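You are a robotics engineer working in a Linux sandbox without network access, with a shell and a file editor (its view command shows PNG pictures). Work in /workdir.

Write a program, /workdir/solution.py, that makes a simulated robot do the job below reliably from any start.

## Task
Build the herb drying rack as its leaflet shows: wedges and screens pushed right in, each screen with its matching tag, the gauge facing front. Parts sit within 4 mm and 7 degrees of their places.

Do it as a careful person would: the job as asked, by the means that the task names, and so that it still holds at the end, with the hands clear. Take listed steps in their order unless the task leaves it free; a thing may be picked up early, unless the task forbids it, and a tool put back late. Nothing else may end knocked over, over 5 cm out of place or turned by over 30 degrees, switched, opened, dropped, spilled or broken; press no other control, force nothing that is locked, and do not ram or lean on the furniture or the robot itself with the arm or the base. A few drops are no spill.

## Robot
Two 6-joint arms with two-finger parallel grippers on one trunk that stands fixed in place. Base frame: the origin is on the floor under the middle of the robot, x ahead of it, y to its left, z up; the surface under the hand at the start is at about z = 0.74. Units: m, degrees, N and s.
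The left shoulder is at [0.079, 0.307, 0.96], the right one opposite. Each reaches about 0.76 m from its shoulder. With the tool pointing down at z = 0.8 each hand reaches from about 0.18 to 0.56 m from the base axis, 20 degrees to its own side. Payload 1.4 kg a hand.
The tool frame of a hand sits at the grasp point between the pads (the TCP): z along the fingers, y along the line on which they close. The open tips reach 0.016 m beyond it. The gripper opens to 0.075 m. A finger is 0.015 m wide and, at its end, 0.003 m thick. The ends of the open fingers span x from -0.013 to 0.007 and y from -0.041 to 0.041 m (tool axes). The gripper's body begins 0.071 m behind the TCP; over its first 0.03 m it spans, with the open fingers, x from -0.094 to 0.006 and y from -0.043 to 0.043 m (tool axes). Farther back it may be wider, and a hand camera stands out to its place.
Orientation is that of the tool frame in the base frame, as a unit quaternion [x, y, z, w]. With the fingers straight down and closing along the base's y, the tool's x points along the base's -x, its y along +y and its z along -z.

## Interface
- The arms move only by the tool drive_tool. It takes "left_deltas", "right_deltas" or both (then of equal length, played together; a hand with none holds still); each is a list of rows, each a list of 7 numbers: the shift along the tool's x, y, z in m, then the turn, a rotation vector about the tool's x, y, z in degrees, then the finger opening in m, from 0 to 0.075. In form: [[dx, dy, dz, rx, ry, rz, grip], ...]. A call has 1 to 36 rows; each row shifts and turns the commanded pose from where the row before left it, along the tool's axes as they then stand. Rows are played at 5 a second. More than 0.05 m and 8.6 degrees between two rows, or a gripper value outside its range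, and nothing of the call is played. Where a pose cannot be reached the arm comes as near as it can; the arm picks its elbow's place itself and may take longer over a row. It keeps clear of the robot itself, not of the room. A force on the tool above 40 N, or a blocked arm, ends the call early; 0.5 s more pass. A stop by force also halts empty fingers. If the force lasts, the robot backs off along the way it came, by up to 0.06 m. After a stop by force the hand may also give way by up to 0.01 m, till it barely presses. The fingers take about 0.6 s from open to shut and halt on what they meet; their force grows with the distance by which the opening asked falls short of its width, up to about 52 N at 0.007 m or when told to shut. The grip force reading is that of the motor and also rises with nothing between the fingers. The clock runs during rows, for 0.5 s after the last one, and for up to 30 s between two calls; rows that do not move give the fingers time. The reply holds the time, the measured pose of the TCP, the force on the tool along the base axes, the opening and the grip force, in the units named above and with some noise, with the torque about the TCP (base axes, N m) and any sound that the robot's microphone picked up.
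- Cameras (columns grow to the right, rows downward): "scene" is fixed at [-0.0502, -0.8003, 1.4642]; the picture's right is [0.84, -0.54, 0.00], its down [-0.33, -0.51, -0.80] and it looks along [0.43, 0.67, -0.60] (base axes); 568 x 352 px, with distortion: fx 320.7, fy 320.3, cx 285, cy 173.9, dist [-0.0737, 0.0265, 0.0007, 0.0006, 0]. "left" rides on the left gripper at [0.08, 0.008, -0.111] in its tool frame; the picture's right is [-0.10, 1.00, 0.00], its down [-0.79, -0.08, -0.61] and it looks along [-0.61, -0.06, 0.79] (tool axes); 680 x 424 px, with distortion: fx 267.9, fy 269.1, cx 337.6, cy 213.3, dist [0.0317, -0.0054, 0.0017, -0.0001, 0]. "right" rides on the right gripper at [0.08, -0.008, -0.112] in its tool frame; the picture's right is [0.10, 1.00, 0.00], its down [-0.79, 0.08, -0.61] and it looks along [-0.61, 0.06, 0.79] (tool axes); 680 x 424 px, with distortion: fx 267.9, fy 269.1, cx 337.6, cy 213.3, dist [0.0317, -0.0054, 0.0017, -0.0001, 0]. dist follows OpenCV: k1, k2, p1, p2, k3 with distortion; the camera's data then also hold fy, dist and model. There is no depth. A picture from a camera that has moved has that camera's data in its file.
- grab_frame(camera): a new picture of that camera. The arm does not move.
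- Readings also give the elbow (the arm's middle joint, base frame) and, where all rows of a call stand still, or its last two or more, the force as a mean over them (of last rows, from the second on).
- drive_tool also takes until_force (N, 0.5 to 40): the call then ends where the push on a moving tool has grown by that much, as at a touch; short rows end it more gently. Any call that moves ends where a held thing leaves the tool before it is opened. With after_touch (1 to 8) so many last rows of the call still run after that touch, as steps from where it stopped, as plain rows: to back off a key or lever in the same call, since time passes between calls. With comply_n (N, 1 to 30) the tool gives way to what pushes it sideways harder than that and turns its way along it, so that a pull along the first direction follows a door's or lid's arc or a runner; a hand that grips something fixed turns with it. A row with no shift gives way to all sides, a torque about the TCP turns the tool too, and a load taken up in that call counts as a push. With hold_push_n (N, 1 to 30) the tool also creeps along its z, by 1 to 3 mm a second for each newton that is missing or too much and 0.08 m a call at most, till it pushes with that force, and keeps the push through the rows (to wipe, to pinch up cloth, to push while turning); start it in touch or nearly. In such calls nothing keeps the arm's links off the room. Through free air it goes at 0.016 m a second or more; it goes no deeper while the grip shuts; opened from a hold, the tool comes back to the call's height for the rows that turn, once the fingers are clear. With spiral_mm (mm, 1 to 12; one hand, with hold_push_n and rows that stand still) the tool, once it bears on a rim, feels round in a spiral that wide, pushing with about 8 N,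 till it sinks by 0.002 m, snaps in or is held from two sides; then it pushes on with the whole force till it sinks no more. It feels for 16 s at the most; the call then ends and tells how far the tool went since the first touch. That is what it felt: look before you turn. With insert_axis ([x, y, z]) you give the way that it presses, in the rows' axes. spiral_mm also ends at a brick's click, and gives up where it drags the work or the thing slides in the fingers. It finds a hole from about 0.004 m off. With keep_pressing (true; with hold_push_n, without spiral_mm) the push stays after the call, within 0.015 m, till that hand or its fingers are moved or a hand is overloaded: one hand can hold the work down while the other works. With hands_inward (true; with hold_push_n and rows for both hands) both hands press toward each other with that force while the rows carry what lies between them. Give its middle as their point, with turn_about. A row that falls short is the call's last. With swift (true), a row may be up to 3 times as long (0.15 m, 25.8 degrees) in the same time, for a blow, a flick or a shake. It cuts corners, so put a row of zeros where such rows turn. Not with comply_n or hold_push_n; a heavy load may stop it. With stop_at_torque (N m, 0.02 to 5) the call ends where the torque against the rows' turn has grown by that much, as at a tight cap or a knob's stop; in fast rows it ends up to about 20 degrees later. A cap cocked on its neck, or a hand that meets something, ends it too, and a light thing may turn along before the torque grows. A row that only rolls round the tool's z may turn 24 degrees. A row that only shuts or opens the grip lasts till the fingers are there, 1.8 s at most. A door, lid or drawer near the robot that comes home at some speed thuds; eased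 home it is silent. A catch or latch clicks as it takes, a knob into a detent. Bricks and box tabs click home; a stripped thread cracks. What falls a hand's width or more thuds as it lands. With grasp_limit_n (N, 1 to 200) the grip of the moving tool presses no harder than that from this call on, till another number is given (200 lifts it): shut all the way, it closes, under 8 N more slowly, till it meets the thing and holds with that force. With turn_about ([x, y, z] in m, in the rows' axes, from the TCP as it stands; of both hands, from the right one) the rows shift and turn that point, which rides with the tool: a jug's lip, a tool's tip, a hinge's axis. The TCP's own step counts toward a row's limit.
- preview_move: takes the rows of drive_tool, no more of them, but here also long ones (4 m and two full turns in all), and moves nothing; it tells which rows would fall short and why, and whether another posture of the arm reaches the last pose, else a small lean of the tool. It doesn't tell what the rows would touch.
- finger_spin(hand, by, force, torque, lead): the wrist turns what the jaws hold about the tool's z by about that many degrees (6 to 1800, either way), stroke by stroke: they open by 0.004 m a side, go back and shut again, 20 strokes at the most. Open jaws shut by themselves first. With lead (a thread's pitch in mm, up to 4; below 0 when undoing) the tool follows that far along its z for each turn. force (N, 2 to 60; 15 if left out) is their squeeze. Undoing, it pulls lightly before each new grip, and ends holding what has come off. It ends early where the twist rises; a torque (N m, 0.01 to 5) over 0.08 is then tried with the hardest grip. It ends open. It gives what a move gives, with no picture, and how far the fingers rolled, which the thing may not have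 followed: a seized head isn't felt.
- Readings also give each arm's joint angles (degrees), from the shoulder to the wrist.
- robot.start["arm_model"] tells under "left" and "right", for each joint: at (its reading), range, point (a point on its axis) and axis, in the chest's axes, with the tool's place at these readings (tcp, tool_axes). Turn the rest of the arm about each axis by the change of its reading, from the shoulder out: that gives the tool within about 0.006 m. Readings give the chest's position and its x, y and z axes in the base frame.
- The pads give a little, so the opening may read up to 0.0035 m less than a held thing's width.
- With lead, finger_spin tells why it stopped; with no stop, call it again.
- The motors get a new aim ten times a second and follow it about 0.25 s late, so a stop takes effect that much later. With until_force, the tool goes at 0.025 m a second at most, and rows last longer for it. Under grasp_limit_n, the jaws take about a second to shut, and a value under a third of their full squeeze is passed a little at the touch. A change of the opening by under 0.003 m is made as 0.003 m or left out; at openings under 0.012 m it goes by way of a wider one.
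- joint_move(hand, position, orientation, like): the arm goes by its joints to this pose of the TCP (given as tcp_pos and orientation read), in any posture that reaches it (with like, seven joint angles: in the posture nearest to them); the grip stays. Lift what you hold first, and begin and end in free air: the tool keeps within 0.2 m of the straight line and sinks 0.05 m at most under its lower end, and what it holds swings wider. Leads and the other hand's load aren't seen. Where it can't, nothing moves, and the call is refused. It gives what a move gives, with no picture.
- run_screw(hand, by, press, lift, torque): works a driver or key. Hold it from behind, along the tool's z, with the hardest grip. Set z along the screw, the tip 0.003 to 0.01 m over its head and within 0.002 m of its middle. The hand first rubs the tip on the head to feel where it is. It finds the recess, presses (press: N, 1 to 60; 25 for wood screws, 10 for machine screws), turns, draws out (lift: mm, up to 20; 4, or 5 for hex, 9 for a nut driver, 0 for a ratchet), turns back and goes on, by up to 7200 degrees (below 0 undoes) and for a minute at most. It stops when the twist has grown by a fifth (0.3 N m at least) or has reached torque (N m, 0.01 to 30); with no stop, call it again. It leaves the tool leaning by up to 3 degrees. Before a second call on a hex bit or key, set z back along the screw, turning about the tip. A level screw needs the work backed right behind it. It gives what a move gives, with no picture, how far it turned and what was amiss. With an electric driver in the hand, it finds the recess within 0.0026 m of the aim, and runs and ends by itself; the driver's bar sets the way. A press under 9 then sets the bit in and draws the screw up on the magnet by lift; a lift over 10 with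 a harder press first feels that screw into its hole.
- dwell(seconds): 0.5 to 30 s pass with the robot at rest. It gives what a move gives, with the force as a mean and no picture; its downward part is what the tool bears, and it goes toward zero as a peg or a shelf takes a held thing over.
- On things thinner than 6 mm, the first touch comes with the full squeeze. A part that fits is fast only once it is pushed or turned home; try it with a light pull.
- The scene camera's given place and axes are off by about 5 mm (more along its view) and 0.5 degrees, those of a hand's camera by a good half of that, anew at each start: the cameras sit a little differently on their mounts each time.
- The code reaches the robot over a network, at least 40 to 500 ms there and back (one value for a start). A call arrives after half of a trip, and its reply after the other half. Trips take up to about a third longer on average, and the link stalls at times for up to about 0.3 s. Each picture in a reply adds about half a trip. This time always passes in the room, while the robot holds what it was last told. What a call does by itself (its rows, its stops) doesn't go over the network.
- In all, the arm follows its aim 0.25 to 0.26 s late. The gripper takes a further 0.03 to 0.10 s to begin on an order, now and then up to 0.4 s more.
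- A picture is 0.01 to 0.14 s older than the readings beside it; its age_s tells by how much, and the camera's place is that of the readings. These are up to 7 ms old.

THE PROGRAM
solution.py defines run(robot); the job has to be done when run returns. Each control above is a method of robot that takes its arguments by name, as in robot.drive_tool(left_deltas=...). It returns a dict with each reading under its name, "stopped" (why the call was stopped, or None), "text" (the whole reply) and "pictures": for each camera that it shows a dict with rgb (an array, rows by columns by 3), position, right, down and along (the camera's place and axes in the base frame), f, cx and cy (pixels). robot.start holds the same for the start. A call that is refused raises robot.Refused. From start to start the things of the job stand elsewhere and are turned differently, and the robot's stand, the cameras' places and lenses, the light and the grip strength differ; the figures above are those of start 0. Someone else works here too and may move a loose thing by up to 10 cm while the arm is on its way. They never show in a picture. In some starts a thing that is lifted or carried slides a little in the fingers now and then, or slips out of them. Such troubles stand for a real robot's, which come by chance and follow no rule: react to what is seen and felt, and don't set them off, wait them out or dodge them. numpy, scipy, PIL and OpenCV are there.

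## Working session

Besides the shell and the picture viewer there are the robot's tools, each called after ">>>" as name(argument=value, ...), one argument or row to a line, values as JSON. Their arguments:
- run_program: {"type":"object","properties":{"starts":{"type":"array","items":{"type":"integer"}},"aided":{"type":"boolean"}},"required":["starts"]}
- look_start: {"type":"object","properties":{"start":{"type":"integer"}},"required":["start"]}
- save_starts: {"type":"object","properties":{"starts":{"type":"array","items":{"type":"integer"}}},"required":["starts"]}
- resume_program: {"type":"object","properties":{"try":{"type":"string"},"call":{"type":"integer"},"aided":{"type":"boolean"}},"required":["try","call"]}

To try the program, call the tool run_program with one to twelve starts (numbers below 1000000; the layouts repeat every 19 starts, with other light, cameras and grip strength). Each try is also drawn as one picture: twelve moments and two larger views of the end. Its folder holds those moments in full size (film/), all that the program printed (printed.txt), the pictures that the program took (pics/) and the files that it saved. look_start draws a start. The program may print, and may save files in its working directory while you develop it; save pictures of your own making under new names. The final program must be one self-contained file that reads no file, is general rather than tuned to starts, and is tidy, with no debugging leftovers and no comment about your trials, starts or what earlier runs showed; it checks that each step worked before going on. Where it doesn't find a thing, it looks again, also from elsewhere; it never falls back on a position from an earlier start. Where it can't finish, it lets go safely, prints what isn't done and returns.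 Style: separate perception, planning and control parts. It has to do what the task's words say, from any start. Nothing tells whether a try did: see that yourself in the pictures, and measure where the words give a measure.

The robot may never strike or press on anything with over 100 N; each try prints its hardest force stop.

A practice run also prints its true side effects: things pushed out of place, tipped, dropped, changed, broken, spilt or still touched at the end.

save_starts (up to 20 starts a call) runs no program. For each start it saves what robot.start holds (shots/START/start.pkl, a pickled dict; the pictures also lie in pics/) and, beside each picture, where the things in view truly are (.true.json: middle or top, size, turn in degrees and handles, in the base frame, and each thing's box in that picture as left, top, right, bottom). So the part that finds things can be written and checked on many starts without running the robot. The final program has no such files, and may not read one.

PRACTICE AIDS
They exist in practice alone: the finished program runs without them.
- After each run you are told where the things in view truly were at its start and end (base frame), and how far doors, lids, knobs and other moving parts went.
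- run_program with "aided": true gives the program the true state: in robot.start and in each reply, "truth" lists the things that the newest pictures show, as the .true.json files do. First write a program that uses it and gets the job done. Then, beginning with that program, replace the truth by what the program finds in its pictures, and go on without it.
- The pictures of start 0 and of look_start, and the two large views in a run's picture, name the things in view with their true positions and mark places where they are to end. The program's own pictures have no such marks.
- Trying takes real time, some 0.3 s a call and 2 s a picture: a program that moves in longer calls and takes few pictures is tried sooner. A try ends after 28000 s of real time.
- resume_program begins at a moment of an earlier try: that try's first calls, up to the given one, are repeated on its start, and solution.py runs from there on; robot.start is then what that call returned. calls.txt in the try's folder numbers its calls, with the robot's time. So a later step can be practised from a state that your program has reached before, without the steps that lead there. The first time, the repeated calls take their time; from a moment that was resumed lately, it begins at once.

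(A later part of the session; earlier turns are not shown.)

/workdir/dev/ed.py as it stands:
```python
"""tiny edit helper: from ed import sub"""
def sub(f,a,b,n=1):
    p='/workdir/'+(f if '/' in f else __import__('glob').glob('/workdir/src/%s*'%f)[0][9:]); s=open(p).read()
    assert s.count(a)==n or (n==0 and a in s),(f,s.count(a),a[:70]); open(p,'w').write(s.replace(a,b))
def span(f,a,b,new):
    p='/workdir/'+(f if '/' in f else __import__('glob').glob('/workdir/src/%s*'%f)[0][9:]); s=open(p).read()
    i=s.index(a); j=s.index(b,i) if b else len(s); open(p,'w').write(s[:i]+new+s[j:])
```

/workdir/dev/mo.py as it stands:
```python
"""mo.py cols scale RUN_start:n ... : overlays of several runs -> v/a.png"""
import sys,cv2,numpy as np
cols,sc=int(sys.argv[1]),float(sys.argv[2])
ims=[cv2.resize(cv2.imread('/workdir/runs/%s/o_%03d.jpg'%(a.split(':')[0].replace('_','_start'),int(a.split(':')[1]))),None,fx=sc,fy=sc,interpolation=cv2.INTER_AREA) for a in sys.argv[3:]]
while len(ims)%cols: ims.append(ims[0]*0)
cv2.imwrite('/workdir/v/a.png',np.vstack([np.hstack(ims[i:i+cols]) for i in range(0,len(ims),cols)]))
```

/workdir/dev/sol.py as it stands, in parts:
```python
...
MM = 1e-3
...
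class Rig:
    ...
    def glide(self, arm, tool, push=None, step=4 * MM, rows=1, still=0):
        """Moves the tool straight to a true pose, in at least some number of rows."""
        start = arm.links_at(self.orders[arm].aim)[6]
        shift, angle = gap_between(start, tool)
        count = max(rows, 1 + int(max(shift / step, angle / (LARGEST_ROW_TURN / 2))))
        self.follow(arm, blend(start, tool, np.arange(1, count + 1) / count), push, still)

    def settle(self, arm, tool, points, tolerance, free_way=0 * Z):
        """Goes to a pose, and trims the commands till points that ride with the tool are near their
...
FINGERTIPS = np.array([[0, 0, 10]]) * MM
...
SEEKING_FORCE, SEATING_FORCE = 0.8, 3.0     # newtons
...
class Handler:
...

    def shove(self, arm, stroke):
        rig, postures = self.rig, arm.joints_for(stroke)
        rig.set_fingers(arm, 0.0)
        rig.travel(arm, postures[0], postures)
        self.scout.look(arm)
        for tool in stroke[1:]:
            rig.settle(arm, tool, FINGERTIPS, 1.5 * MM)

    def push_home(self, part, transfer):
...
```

```bash
cd /workdir; ./db '045_start97/ck_round*' "STEPS=1;CLOSENESS_COST=-1.5;_pt=plan_transfer;_c=itertools.count();plan_transfer=lambda *a:_pt(*a) if next(_c) else None"
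```

```text
CK='/workdir/runs/045_start97/ck_round_c624.pkl';STEPS=14;STEPS=1;CLOSENESS_COST=-1.5;_pt=plan_transfer;_c=itertools.count();plan_transfer=lambda *a:_pt(*a) if next(_c) else None
imports
```

>>> resume_program(
  try="045_start97",
  call=624,
  aided=true,
)

```text
start 97: the program ran to its end; ended at 1859 s after 133 calls; force stops 0; side effects: none; picture: runs/047_start97/film.png
truly, at the start (base frame, m): side frame middle [0.488, 0.34, 0.872], turned -85.0 degrees; side frame middle [0.493, 0.288, 0.872], turned 95.0 degrees; top bar middle [0.516, -0.381, 0.76], turned 5.0 degrees; wedge key middle [0.296, -0.387, 0.764], turned 51.0 degrees; wedge key middle [0.402, -0.463, 0.764], turned 6.0 degrees; humidity gauge middle [0.552, -0.443, 0.788], turned -85.0 degrees; nettle screen middle [0.377, -0.269, 0.76], turned -85.0 degrees; nettle tag middle [0.289, 0.264, 0.771], turned -85.0 degrees; calendula screen middle [0.498, 0.154, 0.76], turned -85.0 degrees; calendula tag middle [0.283, 0.326, 0.771], turned -85.0 degrees; lavender screen middle [0.338, 0.139, 0.76], turned -85.0 degrees; lavender tag middle [0.359, 0.271, 0.771], turned -85.0 degrees; chamomile screen middle [0.536, -0.254, 0.76], turned -85.0 degrees; chamomile tag middle [0.353, 0.333, 0.771], turned -85.0 degrees; teal work board middle [0.435, -0.058, 0.757], turned -85.0 degrees; rack base middle [0.51, -0.05, 0.765], turned -85.0 degrees
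truly, at the end (base frame, m): side frame middle [0.504, 0.02, 0.876], turned -85.0 degrees; side frame middle [0.517, -0.12, 0.876], turned 96.0 degrees; top bar middle [0.51, -0.05, 0.964], turned 96.0 degrees; wedge key middle [0.503, 0.022, 0.985], turned -85.0 degrees; wedge key middle [0.517, -0.121, 0.985], turned 96.0 degrees; humidity gauge middle [0.552, -0.443, 0.788], turned -85.0 degrees; nettle screen middle [0.493, -0.053, 0.808], turned -85.0 degrees; nettle tag middle [0.441, -0.014, 0.819], turned -85.0 degrees; calendula screen middle [0.498, 0.154, 0.76], turned -85.0 degrees; lavender screen middle [0.338, 0.139, 0.76], turned -85.0 degrees; lavender tag middle [0.359, 0.271, 0.771], turned -85.0 degrees; chamomile screen middle [0.536, -0.254, 0.76], turned -85.0 degrees; teal work board middle [0.435, -0.058, 0.757], turned -85.0 degrees; rack base middle [0.51, -0.051, 0.765], turned -85.0 degrees; herb drying rack leaflet middle [0.766, 0.01, 0.873], turned -78.0 degrees
Setback: no way was found to handle the nettle tag
```

```bash
cd /workdir; ./lg 047_start97 624 800 | cut -c1-150 | grep -v "SEATED\|sits_right\|sidf\|wedw"
```

```text
c624 ==== STEP nettle tag
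c624 locate nettle tag [nettle tag]
c624 search nettle tag
c625 scan None None
c627 pic 153 left OK 0.83 racb 0.25/-0.2/338
c629 pic 154 right OK 0.83 racb 0.23/0/383
c631 pic 155 left OK 0.83 chat 0.48/-0.6/179
c633 pic 156 right OK 0.87 
c635 pic 157 right OK 0.84 
c637 pic 158 left OK 0.80 
c639 pic 159 right OK 0.96 
c639 find nettle tag None None
c639 examine nettle tag (-92.1 2.9 1.9|-162.0 89.8 0)
c641 pic 160 right OK 0.85 racb 0.38/-0.3/139
c643 pic 161 right OK 0.86 
c643 shove left
c647 pic 162 left OK 0.86 nett 0.95/0.4/132
c650 settle err [0.9 -0.2 0.5] f [1.7, -2.8, -0.9] 
c655 settle err [0. 0.4 1.4] f [-0.4, 1.4, 2.0] 
c664 settle err [3.6 -3.8 2.3] f [0.9, -2.2, 0] 
c667 settle err [0.8 0.2 1. ] f [2.5, -3.0, -0.9] 
c667 !! Setback no way was found to handle the nettle tag
c667 recover 
c673 locate nettle tag [nettle tag]
c673 search nettle tag
c673 scan 0.1300
c675 pic 163 left OK 0.75 
c677 pic 164 left OK 0.83 
c677 find nettle tag 0.1300
c677 examine nettle tag (-85.6 -4.5 1.9|19.6 -89.8 0)
c679 pic 165 left OK 0.75 
c681 pic 166 left OK 0.75 
c681 plan nettle tag l12 c3.80 (-89.1 -6.0 17.6|19.4 -4.7 0.1) > (33.3 172.0 261.4|116.0 74.8 29.7) short 0
c681 take nettle tag
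c684 pic 167 left OK 0.77 nett 1.06/0.7/332
c685 settle err [-0.1 -1.3 3.7] f [0.2, 0.5, 0.1] 
c687 settle err [0.2 -0.4 0.5] f [-0.9, 2.1, 1.4] 
c688 width 10.8 force 51
c690 settle err [-0.1 -0.2 0.9] f [0.2, -0.9, -0.9] 
c691 pic 168 left OK 0.80 nett 1.07/0.7/291
c691 hand_over nettle tag
c692 travel err [0.4 -0.5 -0.8] f [1.1, -0.6, -0.3] 
c693 pic 169 left OK 0.75 nett 0.90/0.1/293
c697 pic 170 right OK 0.99 nett 1.40/0.1/50
c698 settle err [-0.2 -2.2 0.6] f [-4.3, -2.9, -2.0] 
c701 settle err [0.2 0.1 -0.2] f [-1.4, -1.6, 0.2] 
c702 width 35.0 force 51
c706 pic 171 right OK 0.99 
c707 pic 172 right OK 1.04 
c707 insert nettle tag
c708 travel err [-1.1 -0.6 2.2] f [-1.8, -0.8, 0.7] 
c708 observe 
c709 pic 173 right OK 0.80 nett 0.94/0.2/258
c710 MEM 364
c712 pic 174 left OK 0.77 nett 0.64/-0.3/74
c714 pic 175 left OK 0.83 nett 0.74/0.5/121
c714 seek 
c715 settle err [-0.6 -0.8 1.8] f [-0.8, -0.6, 1.1] rem 20.8/12 side [-1.3 0.4 -0. -1.4 0.4 -0. ]
c724 settle err [0.2 -0.4 -0.7] f [0, 0, 0.3] rem 13.8/12 side [0.3 -0.8 -0. 0.4 -0.8 -0. ]
c725 glide err [-1.3 -0.9 0. ] f [-0.1, -0.2, 0.6] rem 9.1/12 side [-1.4 -0.8 -0. -1.4 -0.8 -0. ]
c726 pic 176 left OK 0.87 nett 0.88/0.5/71
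c727 stir err [-2.6 -1.5 -5.8] f [1.2, 0.5, 1.3] rem 3.2/12 side [-3. -1.4 -0. -3. -1.4 -0.1]
c728 pic 177 left OK 0.87 nett 0.24/0.5/36
c728 advance 
c729 glide err [0.9 -0.9 -0.1] f [-0.7, 1.1, 2.2] rem -0.1/12 side [0.9 -1. -0. 0.9 -1. 0. ]
c730 pic 178 left OK 0.88 
c731 glide err [-0.7 -0.8 -2.7] f [-0.5, 0.6, 1.4] rem -2.7/12 side [-1. -0.9 -0. -1.1 -0.9 -0. ]
c732 relax err [1.8 -0.9 2.4] f [-0.7, 0.3, 2.1] rem -0.3/12 side [0.4 -1.1 -0. 0.4 -1.1 0. ]
c735 pic 179 right OK 0.77 nett 0.84/0.1/167
c738 pic 180 right OK 0.86 nett 0.75/0.6/202
c740 pic 181 right OK 0.83 racb 0.27/-0.2/275 nets 0.85/0.4/1092
c740 plan push nettle screen r14 c0.20 (-2.1 -2.2 56.0|0.3 -65.2 0.2) > (1.7 0 56.0|0.1 -65.0 -0.1) short 0
c740 push_home nettle screen
c743 pic 182 right OK 0.79 nets 1.15/-0.2/1213
c744 settle err [-1.6 0.2 0.5] f [-2.6, -1.8, 2.2] 
c745 settle err [-0.2 -0.5 0.8] f [0.2, -0.5, -1.8] 
c746 width 15.3 force 51
c747 pic 183 right OK 0.85 nets 0.97/0/1229
c747 in hand moved [-0.4 0.1 1. 0.1 0.3 -0.3]
c748 glide err [0.7 -0.4 1. ] f [-0.8, -1.9, -0.4] rem 2.5/101 side [0.6 -0.8 1.1 -0. -0.8 1.6]
c748 advance 
c749 glide err [0.4 -1.3 1.9] f [-2.3, -0.4, 0.3] rem 0/101 side [-0. -1.5 2.6 0.3 -1.5 2.4]
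c750 glide err [1.2 -1.6 2.2] f [-4.8, -1.8, -0.8] rem -0.5/101 side [-0. -2.2 3. 0.8 -2.2 2.6]
c751 relax err [-0.4 0.5 -1.3] f [0.3, 0.2, -0.5] rem -0.2/101 side [0.1 -0.4 0.7 -0. -0.4 0.5]
c754 pic 184 right OK 0.77 nets 1.05/0.1/1157
c757 pic 185 right OK 0.75 nets 0.90/0.3/1095
c757 board (435.2 -57.9 751.8|5.5 0 0)
c757 rack base True (74.7 0.2 0.1|-0.2 -0.1 0) truth c757 d=[-0.5 0.4 -0.1] yaw -85 (est -85) tilt 0
c757 side frame True (75.0 -71.8 26.3|-0.1 0 -0.2) truth c757 d=[-0.6 0.2 -0.4] yaw 96 (est -85) tilt 0
c757 side frame True (75.4 72.2 26.2|-179.8 0 0.2) truth c757 d=[-0.5 -0.7 -0.5] yaw -85 (est -264) tilt 0
c757 top bar True (75.0 1.3 204.2|-0.2 0.1 0.2) truth c757 d=[-0.3 0.5 -0. ] yaw 96 (est -85) tilt 0
c757 wedge True (75.3 -70.0 221.2|-90.4 3.7 0) truth c757 d=[-0.1 -0.4 -0.1] yaw 96 (est -175) tilt 2
c757 wedge True (74.8 72.2 221.0|91.1 1.1 0.3) truth c757 d=[-0.3 -0.5 -0.3] yaw -85 (est 7) tilt 1
c757 nettle screen True (58.5 -0.5 48.5|0.2 -0.1 0) truth c757 d=[0. 0.1 0.3] yaw -85 (est -84) tilt 0
c757 nettle tag True (9.3 42.8 53.1|-0.2 1.5 0.6) truth c757 d=[-0.3 -0.5 -0.2] yaw -85 (est -85) tilt 0
c757 calendula screen True (82.7 205.0 0.2|0.1 0 0) truth c757 d=[-0.5 -0. -0. ] yaw -85 (est -84) tilt 0
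c757 calendula tag True (-115.2 395.9 4.8|-0.1 0.1 0.3) truth c739 d=[-0.3 -0.9 -0.5] yaw -85 (est -85) tilt 0
c757 lavender screen True (-77.4 205.0 0.1|0.1 0 0) truth c757 d=[0.2 -0.3 -0.1] yaw -85 (est -84) tilt 0
c757 lavender tag True (-45.4 334.0 4.8|-0.2 0.4 0) truth c757 d=[-0.7 -0.7 -0.4] yaw -85 (est -85) tilt 0
c757 chamomile screen True (82.6 -205.0 0.5|0.1 0.1 -0.2) truth c757 d=[0.5 -0.1 0.2] yaw -85 (est -84) tilt 0
c757 chamomile tag True (-44.9 396.1 4.7|-0.5 0 0.2) truth c742 d=[-0.3 -1. -0.5] yaw -85 (est -85) tilt 0
c757 gauge True (78.9 -394.9 5.7|0.7 1.5 0) truth c757 d=[0.1 -0.4 0.1] yaw -85 (est -84) tilt 0
c757 MEM 364
```

```bash
cd /workdir/dev; cat > e139.py <<'E'
from ed import *
sub('74','''        for tool in stroke[1:]:
            rig.settle(arm, tool, FINGERTIPS, 1.5 * MM)
''','''        rig.settle(arm, stroke[1], FINGERTIPS, 1.5 * MM)
        for tool in stroke[1:-1]:
            rig.glide(arm, tool, (FINGERTIPS[0], -SEATING_FORCE * Z), step=3 * MM, rows=3)
        rig.glide(arm, stroke[-1])
''')
sub('74','''    def shove(self, arm, stroke):
''','''    def shove(self, arm, stroke):
        """Makes a stroke with shut fingers, whose tips keep lightly to the ground."""
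''')
E
PYTHONPATH=. python3 e139.py; cd ..;  ./db '045_start97/ck_round*' "STEPS=1;_pt=plan_transfer;_c=itertools.count();plan_transfer=lambda *a:_pt(*a) if next(_c) else None"
```

```text
CK='/workdir/runs/045_start97/ck_round_c624.pkl';STEPS=14;STEPS=1;_pt=plan_transfer;_c=itertools.count();plan_transfer=lambda *a:_pt(*a) if next(_c) else None
imports
```

>>> resume_program(
  try="045_start97",
  call=624,
  aided=true,
)

```text
start 97: the program ran to its end; ended at 1876 s after 127 calls; force stops 0; side effects: none; picture: runs/048_start97/film.png
truly, at the start (base frame, m): side frame middle [0.488, 0.34, 0.872], turned -85.0 degrees; side frame middle [0.493, 0.288, 0.872], turned 95.0 degrees; top bar middle [0.516, -0.381, 0.76], turned 5.0 degrees; wedge key middle [0.296, -0.387, 0.764], turned 51.0 degrees; wedge key middle [0.402, -0.463, 0.764], turned 6.0 degrees; humidity gauge middle [0.552, -0.443, 0.788], turned -85.0 degrees; nettle screen middle [0.377, -0.269, 0.76], turned -85.0 degrees; nettle tag middle [0.289, 0.264, 0.771], turned -85.0 degrees; calendula screen middle [0.498, 0.154, 0.76], turned -85.0 degrees; calendula tag middle [0.283, 0.326, 0.771], turned -85.0 degrees; lavender screen middle [0.338, 0.139, 0.76], turned -85.0 degrees; lavender tag middle [0.359, 0.271, 0.771], turned -85.0 degrees; chamomile screen middle [0.536, -0.254, 0.76], turned -85.0 degrees; chamomile tag middle [0.353, 0.333, 0.771], turned -85.0 degrees; teal work board middle [0.435, -0.058, 0.757], turned -85.0 degrees; rack base middle [0.51, -0.05, 0.765], turned -85.0 degrees
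truly, at the end (base frame, m): side frame middle [0.504, 0.019, 0.876], turned -85.0 degrees; side frame middle [0.517, -0.12, 0.876], turned 95.0 degrees; top bar middle [0.51, -0.05, 0.964], turned 96.0 degrees; wedge key middle [0.504, 0.022, 0.985], turned -85.0 degrees; wedge key middle [0.517, -0.122, 0.985], turned 96.0 degrees; humidity gauge middle [0.552, -0.443, 0.788], turned -85.0 degrees; nettle screen middle [0.493, -0.053, 0.808], turned -85.0 degrees; nettle tag middle [0.441, -0.014, 0.819], turned -84.0 degrees; calendula screen middle [0.498, 0.154, 0.76], turned -85.0 degrees; lavender screen middle [0.338, 0.139, 0.76], turned -85.0 degrees; chamomile screen middle [0.536, -0.254, 0.76], turned -85.0 degrees; teal work board middle [0.435, -0.058, 0.757], turned -85.0 degrees; rack base middle [0.51, -0.051, 0.765], turned -85.0 degrees; herb drying rack leaflet middle [0.766, 0.01, 0.873], turned -78.0 degrees
Setback: no way was found to handle the nettle tag
```

```bash
cd /workdir; ./lg 048_start97 639 900 | cut -c1-150 | grep  "shove\|examine\|plan\|Setb\|width\|SEATED\|truth.*nettle\|nettle.*truth"
```

```text
c639 examine nettle tag (-91.9 2.6 1.9|18.9 -89.8 0)
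c643 shove left
c653 !! Setback no way was found to handle the nettle tag
c663 examine nettle tag (-76.3 8.7 1.9|15.0 -89.8 0)
c667 plan nettle tag l12 c6.97 (-79.1 6.1 17.4|13.0 -4.8 -0.1) > (-41.7 33.5 293.1|64.1 44.0 -17.0) short 0
c682 width 10.8 force 52
c695 width 35.1 force 51
c729 SEATED nettle tag off (0.3 -0.4 0.7|0.6 1.5 0.1) nominal (-1.5 -2.5 0.9|1.0 1.8 0.2)
c733 SEATED nettle screen off (-2.1 -1.7 0|0.2 0.2 0) nominal (-1.6 -1.8 0.2|0.2 0.2 0)
c733 plan push nettle screen l14 c0.19 (-0.1 -2.0 56.2|0.1 -64.9 0) > (2.0 -0.1 56.1|-0.1 -65.0 0) short 0
c741 width 15.3 force 51
c751 SEATED nettle screen off (-1.0 -0.7 0|0.2 -0.1 -0.2) nominal (-0.6 -0.8 0.2|0.2 -0.1 -0.1)
c751 nettle screen True (58.4 -0.9 48.3|0.1 -0.1 -0.2) truth c751 d=[0.5 -0.2 0.2] yaw -85 (est -84) tilt 0
c751 nettle tag True (10.2 43.0 52.8|0.5 0.5 0.3) truth c751 d=[0.8 -0.2 -0.3] yaw -84 (est -84) tilt 0
```

```bash
cd /workdir; ./lg 048_start97 643 653 | cut -c1-150; sed -n 20,30p runs/048_start97/calls.txt | cut -c1-260; python3 dev/mo.py 2 0.7 048_97:162 048_97:165
```

```text
c643 pic 161 right OK 0.76 
c643 shove left
c647 pic 162 left OK 1.17 nett 1.13/0.6/340
c649 settle err [0.3 -0.2 0. ] f [-1.1, 1.2, -0.1] 
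c653 !! Setback no way was found to handle the nettle tag
c653 recover 
20 41.7 s grab_frame
21 45.8 s drive_tool
22 45.9 s grab_frame
23 51.5 s drive_tool
24 51.7 s grab_frame
25 59.1 s drive_tool
26 59.2 s grab_frame
27 65.7 s drive_tool
28 65.8 s grab_frame
29 72.9 s drive_tool
30 73.1 s grab_frame
```

View /workdir/v/a.png

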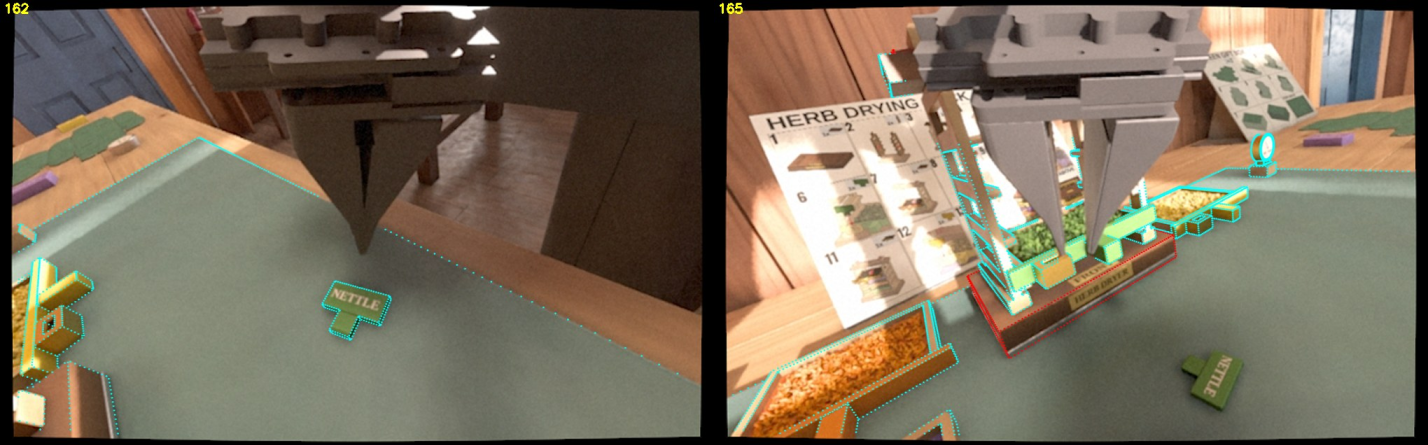

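```bash
cd /workdir; ./db
```

```text
CK=None;STEPS=14;pass
imports
```

>>> run_program(
  starts=[115,116,118,119,121,125,126,128,129,130,131,132],
  aided=true,
)

```text
start 115: the program ran to its end; ended at 2074 s after 823 calls; force stops 0; side effects: none; picture: runs/049_start115/film.png
truly, at the start (base frame, m): side frame middle [0.495, 0.283, 0.872], turned -90.0 degrees; side frame middle [0.496, 0.231, 0.872], turned 90.0 degrees; top bar middle [0.398, -0.528, 0.76], turned 117.0 degrees; wedge key middle [0.217, -0.454, 0.747], turned -32.0 degrees; wedge key middle [0.279, -0.533, 0.764], turned 67.0 degrees; humidity gauge middle [0.486, -0.503, 0.788], turned -90.0 degrees; nettle screen middle [0.328, -0.313, 0.76], turned -90.0 degrees; nettle tag middle [0.291, 0.226, 0.771], turned -90.0 degrees; calendula screen middle [0.488, 0.097, 0.76], turned -90.0 degrees; calendula tag middle [0.29, 0.288, 0.771], turned -90.0 degrees; lavender screen middle [0.328, 0.097, 0.76], turned -90.0 degrees; lavender tag middle [0.361, 0.226, 0.771], turned -90.0 degrees; chamomile screen middle [0.488, -0.313, 0.76], turned -90.0 degrees; chamomile tag middle [0.36, 0.288, 0.771], turned -90.0 degrees; teal work board middle [0.406, -0.108, 0.757], turned -90.0 degrees; rack base middle [0.481, -0.108, 0.765], turned -90.0 degrees
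truly, at the end (base frame, m): side frame middle [0.481, -0.038, 0.876], turned -90.0 degrees; side frame middle [0.482, -0.178, 0.876], turned 90.0 degrees; top bar middle [0.481, -0.109, 0.964], turned -90.0 degrees; wedge key middle [0.481, -0.037, 0.985], turned -90.0 degrees; wedge key middle [0.481, -0.181, 0.985], turned 90.0 degrees; humidity gauge middle [0.481, -0.108, 0.99], turned -93.0 degrees; nettle screen middle [0.463, -0.108, 0.808], turned -90.0 degrees; nettle tag middle [0.415, -0.063, 0.819], turned -90.0 degrees; calendula screen middle [0.464, -0.109, 0.846], turned -90.0 degrees; calendula tag middle [0.416, -0.066, 0.857], turned -90.0 degrees; lavender screen middle [0.464, -0.11, 0.884], turned -90.0 degrees; lavender tag middle [0.415, -0.067, 0.895], turned -89.0 degrees; chamomile screen middle [0.464, -0.109, 0.922], turned -90.0 degrees; chamomile tag middle [0.416, -0.066, 0.933], turned -89.0 degrees; rack base middle [0.481, -0.108, 0.765], turned -90.0 degrees; teal work board middle [0.406, -0.108, 0.757], turned -90.0 degrees
BUILT [] True

start 116: the program ran to its end; ended at 1862 s after 776 calls; force stops 0; side effects: none; picture: runs/049_start116/film.png
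truly, at the start (base frame, m): side frame middle [0.488, 0.34, 0.872], turned -85.0 degrees; side frame middle [0.493, 0.288, 0.872], turned 95.0 degrees; top bar middle [0.516, -0.381, 0.76], turned 5.0 degrees; wedge key middle [0.296, -0.387, 0.764], turned 51.0 degrees; wedge key middle [0.402, -0.463, 0.764], turned 6.0 degrees; humidity gauge middle [0.552, -0.443, 0.788], turned -85.0 degrees; nettle screen middle [0.377, -0.269, 0.76], turned -85.0 degrees; nettle tag middle [0.289, 0.264, 0.771], turned -85.0 degrees; calendula screen middle [0.498, 0.154, 0.76], turned -85.0 degrees; calendula tag middle [0.283, 0.326, 0.771], turned -85.0 degrees; lavender screen middle [0.338, 0.139, 0.76], turned -85.0 degrees; lavender tag middle [0.359, 0.271, 0.771], turned -85.0 degrees; chamomile screen middle [0.536, -0.254, 0.76], turned -85.0 degrees; chamomile tag middle [0.353, 0.333, 0.771], turned -85.0 degrees; teal work board middle [0.435, -0.058, 0.757], turned -85.0 degrees; rack base middle [0.51, -0.05, 0.765], turned -85.0 degrees
truly, at the end (base frame, m): side frame middle [0.504, 0.019, 0.876], turned -85.0 degrees; side frame middle [0.517, -0.12, 0.876], turned 96.0 degrees; top bar middle [0.511, -0.05, 0.964], turned -85.0 degrees; wedge key middle [0.504, 0.022, 0.985], turned -85.0 degrees; wedge key middle [0.518, -0.121, 0.985], turned 96.0 degrees; humidity gauge middle [0.511, -0.05, 0.99], turned -83.0 degrees; nettle screen middle [0.492, -0.05, 0.808], turned -85.0 degrees; nettle tag middle [0.441, -0.011, 0.819], turned -84.0 degrees; calendula screen middle [0.493, -0.053, 0.846], turned -85.0 degrees; calendula tag middle [0.441, -0.014, 0.857], turned -85.0 degrees; lavender screen middle [0.493, -0.051, 0.884], turned -85.0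 degrees; lavender tag middle [0.441, -0.011, 0.895], turned -85.0 degrees; chamomile screen middle [0.493, -0.051, 0.922], turned -85.0 degrees; chamomile tag middle [0.441, -0.011, 0.933], turned -85.0 degrees; teal work board middle [0.435, -0.057, 0.757], turned -85.0 degrees; rack base middle [0.51, -0.05, 0.765], turned -85.0 degrees
Setback: the right arm was stopped: out of reach
Setback: the right arm was stopped: out of reach
Setback: there is no place to look from
BUILT [] True

start 118: the program ran to its end; ended at 1991 s after 841 calls; force stops 0; side effects: none; picture: runs/049_start118/film.png
truly, at the start (base frame, m): side frame middle [0.575, 0.399, 0.872], turned -92.0 degrees; side frame middle [0.573, 0.347, 0.872], turned 88.0 degrees; top bar middle [0.359, -0.396, 0.76], turned -172.0 degrees; wedge key middle [0.338, -0.034, 0.764], turned 64.0 degrees; wedge key middle [0.578, -0.452, 0.747], turned 8.0 degrees; humidity gauge middle [0.542, -0.3, 0.783], turned -14.0 degrees; nettle screen middle [0.386, -0.19, 0.76], turned -92.0 degrees; nettle tag middle [0.368, 0.35, 0.771], turned -92.0 degrees; calendula screen middle [0.561, 0.214, 0.76], turned -92.0 degrees; calendula tag middle [0.37, 0.412, 0.771], turned -92.0 degrees; lavender screen middle [0.384, 0.212, 0.76], turned -119.0 degrees; lavender tag middle [0.438, 0.347, 0.771], turned -92.0 degrees; chamomile screen middle [0.546, -0.196, 0.76], turned -92.0 degrees; chamomile tag middle [0.44, 0.409, 0.771], turned -92.0 degrees; teal work board middle [0.471, 0.012, 0.757], turned -92.0 degrees; rack base middle [0.546, 0.009, 0.765], turned -92.0 degrees
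truly, at the end (base frame, m): side frame middle [0.549, 0.079, 0.876], turned -92.0 degrees; side frame middle [0.544, -0.061, 0.876], turned 88.0 degrees; top bar middle [0.547, 0.009, 0.964], turned -92.0 degrees; wedge key middle [0.544, -0.063, 0.985], turned 88.0 degrees; wedge key middle [0.549, 0.08, 0.985], turned -93.0 degrees; humidity gauge middle [0.547, 0.01, 0.99], turned -91.0 degrees; nettle screen middle [0.529, 0.009, 0.808], turned -92.0 degrees; nettle tag middle [0.482, 0.055, 0.819], turned -92.0 degrees; calendula screen middle [0.529, 0.009, 0.846], turned -92.0 degrees; calendula tag middle [0.483, 0.055, 0.857], turned -91.0 degrees; lavender screen middle [0.529, 0.009, 0.884], turned -92.0 degrees; lavender tag middle [0.483, 0.055, 0.895], turned -92.0 degrees; chamomile screen middle [0.529, 0.009, 0.922], turned -92.0 degrees; chamomile tag middle [0.483, 0.055, 0.933], turned -93.0 degrees; teal work board middle [0.471, 0.012, 0.757], turned -92.0 degrees; rack base middle [0.546, 0.009, 0.765], turned -92.0 degrees
Setback: no way was found to handle the wedge
Setback: no way was found to handle the wedge
BUILT [] True

start 119: the program ran to its end; ended at 1895 s after 787 calls; force stops 0; side effects: none; picture: runs/049_start119/film.png
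truly, at the start (base frame, m): side frame middle [0.612, 0.294, 0.872], turned -92.0 degrees; side frame middle [0.61, 0.242, 0.872], turned 88.0 degrees; top bar middle [0.544, -0.425, 0.76], turned -2.0 degrees; wedge key middle [0.337, -0.438, 0.764], turned 148.0 degrees; wedge key middle [0.382, -0.556, 0.747], turned 165.0 degrees; humidity gauge middle [0.571, -0.491, 0.788], turned -92.0 degrees; nettle screen middle [0.421, -0.295, 0.76], turned -92.0 degrees; nettle tag middle [0.405, 0.245, 0.771], turned -92.0 degrees; calendula screen middle [0.597, 0.109, 0.76], turned -92.0 degrees; calendula tag middle [0.408, 0.307, 0.771], turned -92.0 degrees; lavender screen middle [0.437, 0.115, 0.76], turned -92.0 degrees; lavender tag middle [0.475, 0.243, 0.771], turned -92.0 degrees; chamomile screen middle [0.581, -0.301, 0.76], turned -92.0 degrees; chamomile tag middle [0.478, 0.304, 0.771], turned -92.0 degrees; teal work board middle [0.507, -0.093, 0.757], turned -92.0 degrees; rack base middle [0.582, -0.096, 0.765], turned -92.0 degrees
truly, at the end (base frame, m): side frame middle [0.586, -0.026, 0.876], turned -92.0 degrees; side frame middle [0.58, -0.166, 0.876], turned 88.0 degrees; top bar middle [0.583, -0.096, 0.964], turned 88.0 degrees; wedge key middle [0.58, -0.168, 0.985], turned 88.0 degrees; wedge key middle [0.585, -0.024, 0.985], turned -92.0 degrees; humidity gauge middle [0.584, -0.095, 0.99], turned -91.0 degrees; nettle screen middle [0.566, -0.094, 0.808], turned -92.0 degrees; nettle tag middle [0.519, -0.048, 0.819], turned -93.0 degrees; calendula screen middle [0.565, -0.095, 0.846], turned -92.0 degrees; calendula tag middle [0.519, -0.049, 0.857], turned -92.0 degrees; lavender screen middle [0.565, -0.096, 0.884],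 turned -92.0 degrees; lavender tag middle [0.519, -0.05, 0.895], turned -93.0 degrees; chamomile screen middle [0.566, -0.094, 0.922], turned -92.0 degrees; chamomile tag middle [0.519, -0.048, 0.933], turned -92.0 degrees; teal work board middle [0.507, -0.093, 0.757], turned -92.0 degrees; rack base middle [0.582, -0.096, 0.765], turned -92.0 degrees
solution.py:3536: UserWarning: Gimbal lock detected. Setting third angle to zero since it is not possible to uniquely determine all angles.
  _after(None,'plan_transfer',lambda t,w,p,*a:_log('plan',p.name,_ts(t)))
Setback: the right hand doesn't get to its place
BUILT [] True

start 121: the program ran to its end; ended at 2013 s after 824 calls; force stops 0; side effects: none; picture: runs/049_start121/film.png
truly, at the start (base frame, m): side frame middle [0.522, 0.252, 0.872], turned -91.0 degrees; side frame middle [0.522, 0.2, 0.872], turned 89.0 degrees; top bar middle [0.475, -0.469, 0.76], turned -1.0 degrees; wedge key middle [0.332, -0.211, 0.764], turned 18.0 degrees; wedge key middle [0.541, -0.531, 0.764], turned -153.0 degrees; humidity gauge middle [0.334, -0.581, 0.758], turned -13.0 degrees; nettle screen middle [0.335, -0.342, 0.76], turned -165.0 degrees; nettle tag middle [0.317, 0.197, 0.771], turned -91.0 degrees; calendula screen middle [0.513, 0.066, 0.76], turned -91.0 degrees; calendula tag middle [0.317, 0.259, 0.771], turned -91.0 degrees; lavender screen middle [0.353, 0.068, 0.76], turned -91.0 degrees; lavender tag middle [0.387, 0.196, 0.771], turned -91.0 degrees; chamomile screen middle [0.508, -0.344, 0.76], turned -91.0 degrees; chamomile tag middle [0.387, 0.258, 0.771], turned -91.0 degrees; teal work board middle [0.428, -0.138, 0.757], turned -91.0 degrees; rack base middle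 [0.503, -0.139, 0.765], turned -91.0 degrees
truly, at the end (base frame, m): side frame middle [0.505, -0.069, 0.876], turned -91.0 degrees; side frame middle [0.503, -0.209, 0.876], turned 89.0 degrees; top bar middle [0.504, -0.138, 0.964], turned 90.0 degrees; wedge key middle [0.503, -0.21, 0.984], turned 90.0 degrees; wedge key middle [0.505, -0.066, 0.985], turned -91.0 degrees; humidity gauge middle [0.505, -0.139, 0.99], turned -90.0 degrees; nettle screen middle [0.486, -0.137, 0.808], turned -91.0 degrees; calendula screen middle [0.487, -0.139, 0.846], turned -91.0 degrees; lavender screen middle [0.487, -0.139, 0.884], turned -91.0 degrees; chamomile screen middle [0.486, -0.141, 0.922], turned -90.0 degrees; chamomile tag middle [0.439, -0.096, 0.933], turned -90.0 degrees; teal work board middle [0.428, -0.138, 0.757], turned -91.0 degrees; plantain salve tin middle [0.347, -0.768, 0.749], turned -91.0 degrees; rack base middle [0.503, -0.139, 0.765], turned -91.0 degrees
Setback: the side frame isn't where it was
Setback: the lavender tag has shifted in the fingers
BUILT [] True

start 125: the program ran to its end; ended at 1933 s after 871 calls; force stops 0; side effects: none; picture: runs/049_start125/film.png
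truly, at the start (base frame, m): side frame middle [0.519, 0.322, 0.872], turned -87.0 degrees; side frame middle [0.522, 0.27, 0.872], turned 93.0 degrees; top bar middle [0.521, -0.4, 0.76], turned 3.0 degrees; wedge key middle [0.349, -0.086, 0.764], turned 144.0 degrees; wedge key middle [0.483, -0.516, 0.747], turned -176.0 degrees; humidity gauge middle [0.56, -0.496, 0.783], turned -62.0 degrees; nettle screen middle [0.386, -0.283, 0.76], turned -87.0 degrees; nettle tag middle [0.318, 0.253, 0.771], turned -87.0 degrees; calendula screen middle [0.539, 0.149, 0.76], turned -74.0 degrees; calendula tag middle [0.314, 0.315, 0.771], turned -87.0 degrees; lavender screen middle [0.362, 0.126, 0.76], turned -87.0 degrees; lavender tag middle [0.387, 0.257, 0.771], turned -87.0 degrees; chamomile screen middle [0.546, -0.273, 0.76], turned -87.0 degrees; chamomile tag middle [0.384, 0.319, 0.771], turned -87.0 degrees; teal work board middle [0.452, -0.074, 0.757], turned -87.0 degrees; rack base middle [0.527, -0.069, 0.765], turned -87.0 degrees
truly, at the end (base frame, m): side frame middle [0.523, 0.001, 0.876], turned -87.0 degrees; side frame middle [0.532, -0.139, 0.876], turned 93.0 degrees; top bar middle [0.528, -0.069, 0.964], turned 93.0 degrees; wedge key middle [0.532, -0.142, 0.985], turned 93.0 degrees; wedge key middle [0.523, 0.004, 0.985], turned -87.0 degrees; humidity gauge middle [0.528, -0.069, 0.99], turned -88.0 degrees; nettle screen middle [0.51, -0.07, 0.808], turned -87.0 degrees; nettle tag middle [0.459, -0.03, 0.819], turned -87.0 degrees; calendula screen middle [0.51, -0.071, 0.846], turned -87.0 degrees; calendula tag middle [0.46, -0.03, 0.857], turned -87.0 degrees; lavender screen middle [0.51, -0.071, 0.884], turned -87.0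 degrees; lavender tag middle [0.459, -0.03, 0.895], turned -87.0 degrees; chamomile screen middle [0.51, -0.07, 0.922], turned -86.0 degrees; chamomile tag middle [0.459, -0.028, 0.933], turned -85.0 degrees; teal work board middle [0.452, -0.074, 0.757], turned -87.0 degrees; rack base middle [0.527, -0.069, 0.765], turned -87.0 degrees
Setback: the lavender tag has shifted in the fingers
BUILT [] True

start 126: the program ran to its end; ended at 1840 s after 803 calls; force stops 0; side effects: none; picture: runs/049_start126/film.png
truly, at the start (base frame, m): side frame middle [0.508, 0.255, 0.872], turned -95.0 degrees; side frame middle [0.503, 0.203, 0.872], turned 85.0 degrees; top bar middle [0.4, -0.459, 0.76], turned -5.0 degrees; wedge key middle [0.198, -0.453, 0.764], turned 81.0 degrees; wedge key middle [0.23, -0.548, 0.764], turned 84.0 degrees; humidity gauge middle [0.424, -0.527, 0.788], turned -95.0 degrees; nettle screen middle [0.285, -0.323, 0.76], turned -95.0 degrees; nettle tag middle [0.298, 0.217, 0.771], turned -95.0 degrees; calendula screen middle [0.483, 0.07, 0.76], turned -95.0 degrees; calendula tag middle [0.304, 0.279, 0.771], turned -95.0 degrees; lavender screen middle [0.323, 0.085, 0.76], turned -95.0 degrees; lavender tag middle [0.368, 0.211, 0.771], turned -95.0 degrees; chamomile screen middle [0.444, -0.338, 0.76], turned -95.0 degrees; chamomile tag middle [0.374, 0.272, 0.771], turned -95.0 degrees; teal work board middle [0.381, -0.126, 0.757], turned -95.0 degrees; rack base middle [0.456, -0.133, 0.765], turned -95.0 degrees
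truly, at the end (base frame, m): side frame middle [0.463, -0.063, 0.876], turned -95.0 degrees; side frame middle [0.45, -0.203, 0.876], turned 85.0 degrees; top bar middle [0.457, -0.133, 0.964], turned 85.0 degrees; wedge key middle [0.463, -0.061, 0.985], turned -95.0 degrees; wedge key middle [0.45, -0.205, 0.985], turned 85.0 degrees; humidity gauge middle [0.457, -0.132, 0.99], turned -96.0 degrees; nettle screen middle [0.439, -0.132, 0.808], turned -96.0 degrees; calendula screen middle [0.439, -0.134, 0.846], turned -95.0 degrees; lavender screen middle [0.439, -0.133, 0.884], turned -96.0 degrees; chamomile screen middle [0.439, -0.133, 0.922], turned -95.0 degrees; rack base middle [0.456, -0.133, 0.765], turned -95.0 degrees; teal work board middle [0.381, -0.126, 0.757], turned -95.0 degrees; wrapped soap middle [0.403, -0.792, 0.749], turned -11.0 degrees
Setback: the wedge isn't where it was
Setback: the nettle tag has shifted in the fingers
Setback: the nettle tag has shifted in the fingers
BUILT [] True

start 128: the program ran to its end; ended at 2474 s after 1086 calls; force stops 0; side effects: none; picture: runs/049_start128/film.png
truly, at the start (base frame, m): side frame middle [0.527, 0.462, 0.872], turned -89.0 degrees; side frame middle [0.528, 0.41, 0.872], turned 91.0 degrees; top bar middle [0.407, -0.357, 0.76], turned 97.0 degrees; wedge key middle [0.522, -0.249, 0.764], turned 97.0 degrees; wedge key middle [0.483, -0.349, 0.764], turned -152.0 degrees; humidity gauge middle [0.532, -0.324, 0.788], turned -89.0 degrees; nettle screen middle [0.371, -0.137, 0.76], turned -89.0 degrees; nettle tag middle [0.323, 0.401, 0.771], turned -89.0 degrees; calendula screen middle [0.523, 0.276, 0.76], turned -89.0 degrees; calendula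 tag middle [0.322, 0.463, 0.771], turned -89.0 degrees; lavender screen middle [0.363, 0.273, 0.76], turned -89.0 degrees; lavender tag middle [0.393, 0.402, 0.771], turned -89.0 degrees; chamomile screen middle [0.531, -0.134, 0.76], turned -89.0 degrees; chamomile tag middle [0.392, 0.464, 0.771], turned -89.0 degrees; plantain salve tin middle [0.382, -0.563, 0.749], turned -89.0 degrees; teal work board middle [0.445, 0.069, 0.757], turned -89.0 degrees
truly, at the end (base frame, m): side frame middle [0.519, 0.141, 0.876], turned -89.0 degrees; side frame middle [0.522, 0.001, 0.876], turned 91.0 degrees; top bar middle [0.521, 0.07, 0.964], turned 91.0 degrees; wedge key middle [0.522, -0.001, 0.985], turned 92.0 degrees; wedge key middle [0.519, 0.143, 0.985], turned -89.0 degrees; humidity gauge middle [0.521, 0.07, 0.99], turned -88.0 degrees; nettle screen middle [0.503, 0.069, 0.808], turned -89.0 degrees; nettle tag middle [0.454, 0.113, 0.819], turned -88.0 degrees; calendula screen middle [0.503, 0.07, 0.846], turned -89.0 degrees; calendula tag middle [0.454, 0.114, 0.857], turned -89.0 degrees; lavender screen middle [0.503, 0.068, 0.884], turned -89.0 degrees; lavender tag middle [0.454, 0.112, 0.895], turned -89.0 degrees; chamomile screen middle [0.503, 0.072, 0.922], turned -89.0 degrees; chamomile tag middle [0.454, 0.116, 0.933], turned -88.0 degrees; teal work board middle [0.445, 0.069, 0.757], turned -89.0 degrees; rack base middle [0.52, 0.071, 0.765], turned -89.0 degrees
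Setback: the left arm was stopped: stopped in row 11 (left hand): the held thing left the tool; the commanded pose is now the measured one
Setback: the nettle tag isn't where it was
Setback: no way was found to handle the nettle tag
Setback: no way was found to handle the nettle tag
Setback: no way was found to handle the nettle tag
Setback: no way was found to handle the nettle tag
Setback: the left arm was stopped: out of reach
BUILT [] True

start 129: the program ran to its end; ended at 2004 s after 836 calls; force stops 0; side effects: none; picture: runs/049_start129/film.png
truly, at the start (base frame, m): side frame middle [0.494, 0.367, 0.872], turned -90.0 degrees; side frame middle [0.493, 0.315, 0.872], turned 90.0 degrees; top bar middle [0.357, -0.456, 0.76], turned -82.0 degrees; wedge key middle [0.264, -0.427, 0.764], turned 171.0 degrees; humidity gauge middle [0.48, -0.419, 0.788], turned -90.0 degrees; nettle screen middle [0.323, -0.228, 0.76], turned -90.0 degrees; nettle tag middle [0.288, 0.311, 0.771], turned -90.0 degrees; calendula screen middle [0.485, 0.181, 0.76], turned -90.0 degrees; calendula tag middle [0.289, 0.373, 0.771], turned -90.0 degrees; lavender screen middle [0.325, 0.182, 0.76], turned -90.0 degrees; lavender tag middle [0.358, 0.311, 0.771], turned -90.0 degrees; chamomile screen middle [0.483, -0.229, 0.76], turned -90.0 degrees; chamomile tag middle [0.359, 0.373, 0.771], turned -90.0 degrees; teal work board middle [0.402, -0.023, 0.757], turned -90.0 degrees; rack base middle [0.477, -0.024, 0.765], turned -90.0 degrees
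truly, at the end (base frame, m): side frame middle [0.478, 0.046, 0.876], turned -90.0 degrees; side frame middle [0.477, -0.094, 0.876], turned 90.0 degrees; top bar middle [0.478, -0.024, 0.964], turned 90.0 degrees; wedge key middle [0.477, 0.048, 0.985], turned -90.0 degrees; wedge key middle [0.477, -0.096, 0.985], turned 90.0 degrees; humidity gauge middle [0.478, -0.023, 0.99], turned -90.0 degrees; nettle screen middle [0.46, -0.025, 0.808], turned -90.0 degrees; nettle tag middle [0.412, 0.019, 0.819], turned -90.0 degrees; calendula screen middle [0.46, -0.024, 0.846], turned -90.0 degrees; calendula tag middle [0.412, 0.02, 0.857], turned -90.0 degrees; lavender screen middle [0.461, -0.023, 0.884], turned -90.0 degrees; lavender tag middle [0.413, 0.021, 0.895], turned -90.0 degrees; chamomile screen middle [0.46, -0.022, 0.922], turned -91.0 degrees; chamomile tag middle [0.412, 0.023, 0.933], turned -91.0 degrees; teal work board middle [0.402, -0.024, 0.757], turned -90.0 degrees; rack base middle [0.477, -0.024, 0.765], turned -90.0 degrees
Setback: the right hand doesn't get to its place
Setback: the nettle screen isn't where it was
Setback: the chamomile tag isn't where it was
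BUILT [] True

start 130: the program ran to its end; ended at 1701 s after 688 calls; force stops 0; side effects: none; picture: runs/049_start130/film.png
truly, at the start (base frame, m): side frame middle [0.448, 0.349, 0.872], turned -84.0 degrees; side frame middle [0.453, 0.297, 0.872], turned 96.0 degrees; top bar middle [0.483, -0.372, 0.76], turned 6.0 degrees; wedge key middle [0.454, -0.453, 0.764], turned 48.0 degrees; wedge key middle [0.405, -0.438, 0.764], turned 126.0 degrees; humidity gauge middle [0.519, -0.434, 0.788], turned -84.0 degrees; nettle screen middle [0.332, -0.267, 0.76], turned -179.0 degrees; nettle tag middle [0.25, 0.271, 0.771], turned -84.0 degrees; calendula screen middle [0.459, 0.163, 0.76], turned -84.0 degrees; calendula tag middle [0.243, 0.333, 0.771], turned -84.0 degrees; lavender screen middle [0.3, 0.147, 0.76], turned -84.0 degrees; lavender tag middle [0.319, 0.278, 0.771], turned -84.0 degrees; chamomile screen middle [0.507, -0.235, 0.76], turned 1.0 degrees; chamomile tag middle [0.313, 0.34, 0.771], turned -84.0 degrees; teal work board middle [0.399, -0.049, 0.757], turned -84.0 degrees; rack base middle [0.473, -0.041, 0.765], turned -84.0 degrees
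truly, at the end (base frame, m): side frame middle [0.467, 0.029, 0.876], turned -84.0 degrees; side frame middle [0.481, -0.111, 0.876], turned 96.0 degrees; top bar middle [0.474, -0.041, 0.964], turned 96.0 degrees; wedge key middle [0.482, -0.114, 0.985], turned 96.0 degrees; wedge key middle [0.466, 0.03, 0.985], turned -84.0 degrees; humidity gauge middle [0.474, -0.041, 0.99], turned -83.0 degrees; nettle screen middle [0.457, -0.043, 0.808], turned -84.0 degrees; calendula screen middle [0.456, -0.041, 0.846], turned -84.0 degrees; lavender screen middle [0.457, -0.043, 0.884], turned -84.0 degrees; lavender tag middle [0.404, -0.004, 0.895], turned -84.0 degrees; chamomile screen middle [0.456, -0.041, 0.922], turned -84.0 degrees; chamomile tag middle [0.403, -0.002, 0.933], turned -84.0 degrees; teal work board middle [0.399, -0.049, 0.757], turned -84.0 degrees; rack base middle [0.473, -0.041, 0.765], turned -84.0 degrees
BUILT [] True

start 131: the program ran to its end; ended at 1696 s after 770 calls; force stops 0; side effects: none; picture: runs/049_start131/film.png
truly, at the start (base frame, m): side frame middle [0.618, 0.338, 0.872], turned -97.0 degrees; side frame middle [0.612, 0.287, 0.872], turned 83.0 degrees; top bar middle [0.496, -0.373, 0.76], turned -7.0 degrees; wedge key middle [0.451, -0.437, 0.764], turned -66.0 degrees; wedge key middle [0.592, -0.456, 0.764], turned -161.0 degrees; humidity gauge middle [0.52, -0.474, 0.783], turned -147.0 degrees; nettle screen middle [0.383, -0.235, 0.76], turned -97.0 degrees; nettle tag middle [0.408, 0.305, 0.771], turned -97.0 degrees; calendula screen middle [0.607, 0.161, 0.76], turned -12.0 degrees; calendula tag middle [0.415, 0.367, 0.771], turned -97.0 degrees; lavender screen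 middle [0.408, 0.144, 0.76], turned -168.0 degrees; lavender tag middle [0.477, 0.297, 0.771], turned -97.0 degrees; chamomile screen middle [0.542, -0.253, 0.76], turned -97.0 degrees; chamomile tag middle [0.485, 0.359, 0.771], turned -97.0 degrees; teal work board middle [0.484, -0.04, 0.757], turned -97.0 degrees; rack base middle [0.559, -0.048, 0.765], turned -97.0 degrees
truly, at the end (base frame, m): side frame middle [0.567, 0.021, 0.876], turned -97.0 degrees; side frame middle [0.551, -0.118, 0.876], turned 83.0 degrees; top bar middle [0.559, -0.049, 0.964], turned 83.0 degrees; wedge key middle [0.551, -0.121, 0.985], turned 83.0 degrees; wedge key middle [0.567, 0.023, 0.985], turned -98.0 degrees; humidity gauge middle [0.56, -0.048, 0.99], turned -97.0 degrees; nettle screen middle [0.542, -0.045, 0.808], turned -97.0 degrees; nettle tag middle [0.499, 0.005, 0.819], turned -98.0 degrees; calendula screen middle [0.542, -0.048, 0.846], turned -96.0 degrees; calendula tag middle [0.499, 0.001, 0.857], turned -94.0 degrees; lavender screen middle [0.542, -0.045, 0.884], turned -96.0 degrees; lavender tag middle [0.499, 0.004, 0.895], turned -96.0 degrees; chamomile screen middle [0.542, -0.046, 0.922], turned -97.0 degrees; chamomile tag middle [0.499, 0.003, 0.933], turned -97.0 degrees; teal work board middle [0.484, -0.04, 0.757], turned -97.0 degrees; rack base middle [0.559, -0.048, 0.765], turned -97.0 degrees
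BUILT [] True

start 132: the program ran to its end; ended at 1983 s after 840 calls; force stops 0; side effects: none; picture: runs/049_start132/film.png
truly, at the start (base frame, m): side frame middle [0.542, 0.38, 0.872], turned -96.0 degrees; side frame middle [0.536, 0.329, 0.872], turned 84.0 degrees; top bar middle [0.432, -0.333, 0.76], turned -6.0 degrees; wedge key middle [0.29, -0.062, 0.764], turned 56.0 degrees; wedge key middle [0.248, -0.352, 0.764], turned 122.0 degrees; humidity gauge middle [0.455, -0.401, 0.788], turned -96.0 degrees; nettle screen middle [0.317, -0.196, 0.76], turned -96.0 degrees; nettle tag middle [0.332, 0.344, 0.771], turned -96.0 degrees; calendula screen middle [0.516, 0.196, 0.76], turned -96.0 degrees; calendula tag middle [0.338, 0.405, 0.771], turned -96.0 degrees; lavender screen middle [0.356, 0.212, 0.76], turned -96.0 degrees; lavender tag middle [0.402, 0.337, 0.771], turned -96.0 degrees; chamomile screen middle [0.476, -0.212, 0.76], turned -96.0 degrees; chamomile tag middle [0.408, 0.399, 0.771], turned -96.0 degrees; teal work board middle [0.414, 0.0, 0.757], turned -96.0 degrees; rack base middle [0.489, -0.007, 0.765], turned -96.0 degrees
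truly, at the end (base frame, m): side frame middle [0.496, 0.063, 0.876], turned -96.0 degrees; side frame middle [0.483, -0.077, 0.876], turned 84.0 degrees; top bar middle [0.489, -0.008, 0.964], turned 84.0 degrees; wedge key middle [0.482, -0.079, 0.985], turned 84.0 degrees; wedge key middle [0.496, 0.065, 0.985], turned -96.0 degrees; humidity gauge middle [0.489, -0.007, 0.99], turned -95.0 degrees; nettle screen middle [0.472, -0.006, 0.808], turned -96.0 degrees; nettle tag middle [0.428, 0.042, 0.819], turned -95.0 degrees; calendula screen middle [0.472, -0.007, 0.846], turned -96.0 degrees; calendula tag middle [0.428, 0.043, 0.857], turned -95.0 degrees; lavender screen middle [0.472, -0.005, 0.884], turned -96.0 degrees; lavender tag middle [0.429, 0.043, 0.895], turned -95.0 degrees; chamomile screen middle [0.472, -0.006, 0.922], turned -96.0 degrees; chamomile tag middle [0.428, 0.043, 0.933], turned -95.0 degrees; plantain salve tin middle [0.278, -0.62, 0.749], turned -96.0 degrees; wrapped soap middle [0.434, -0.666, 0.749], turned -12.0 degrees
Setback: the right arm was stopped: out of reach
Setback: the left arm was stopped: out of reach
Setback: the left arm was stopped: out of reach
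Setback: the right arm was stopped: out of reach
BUILT [] True
```

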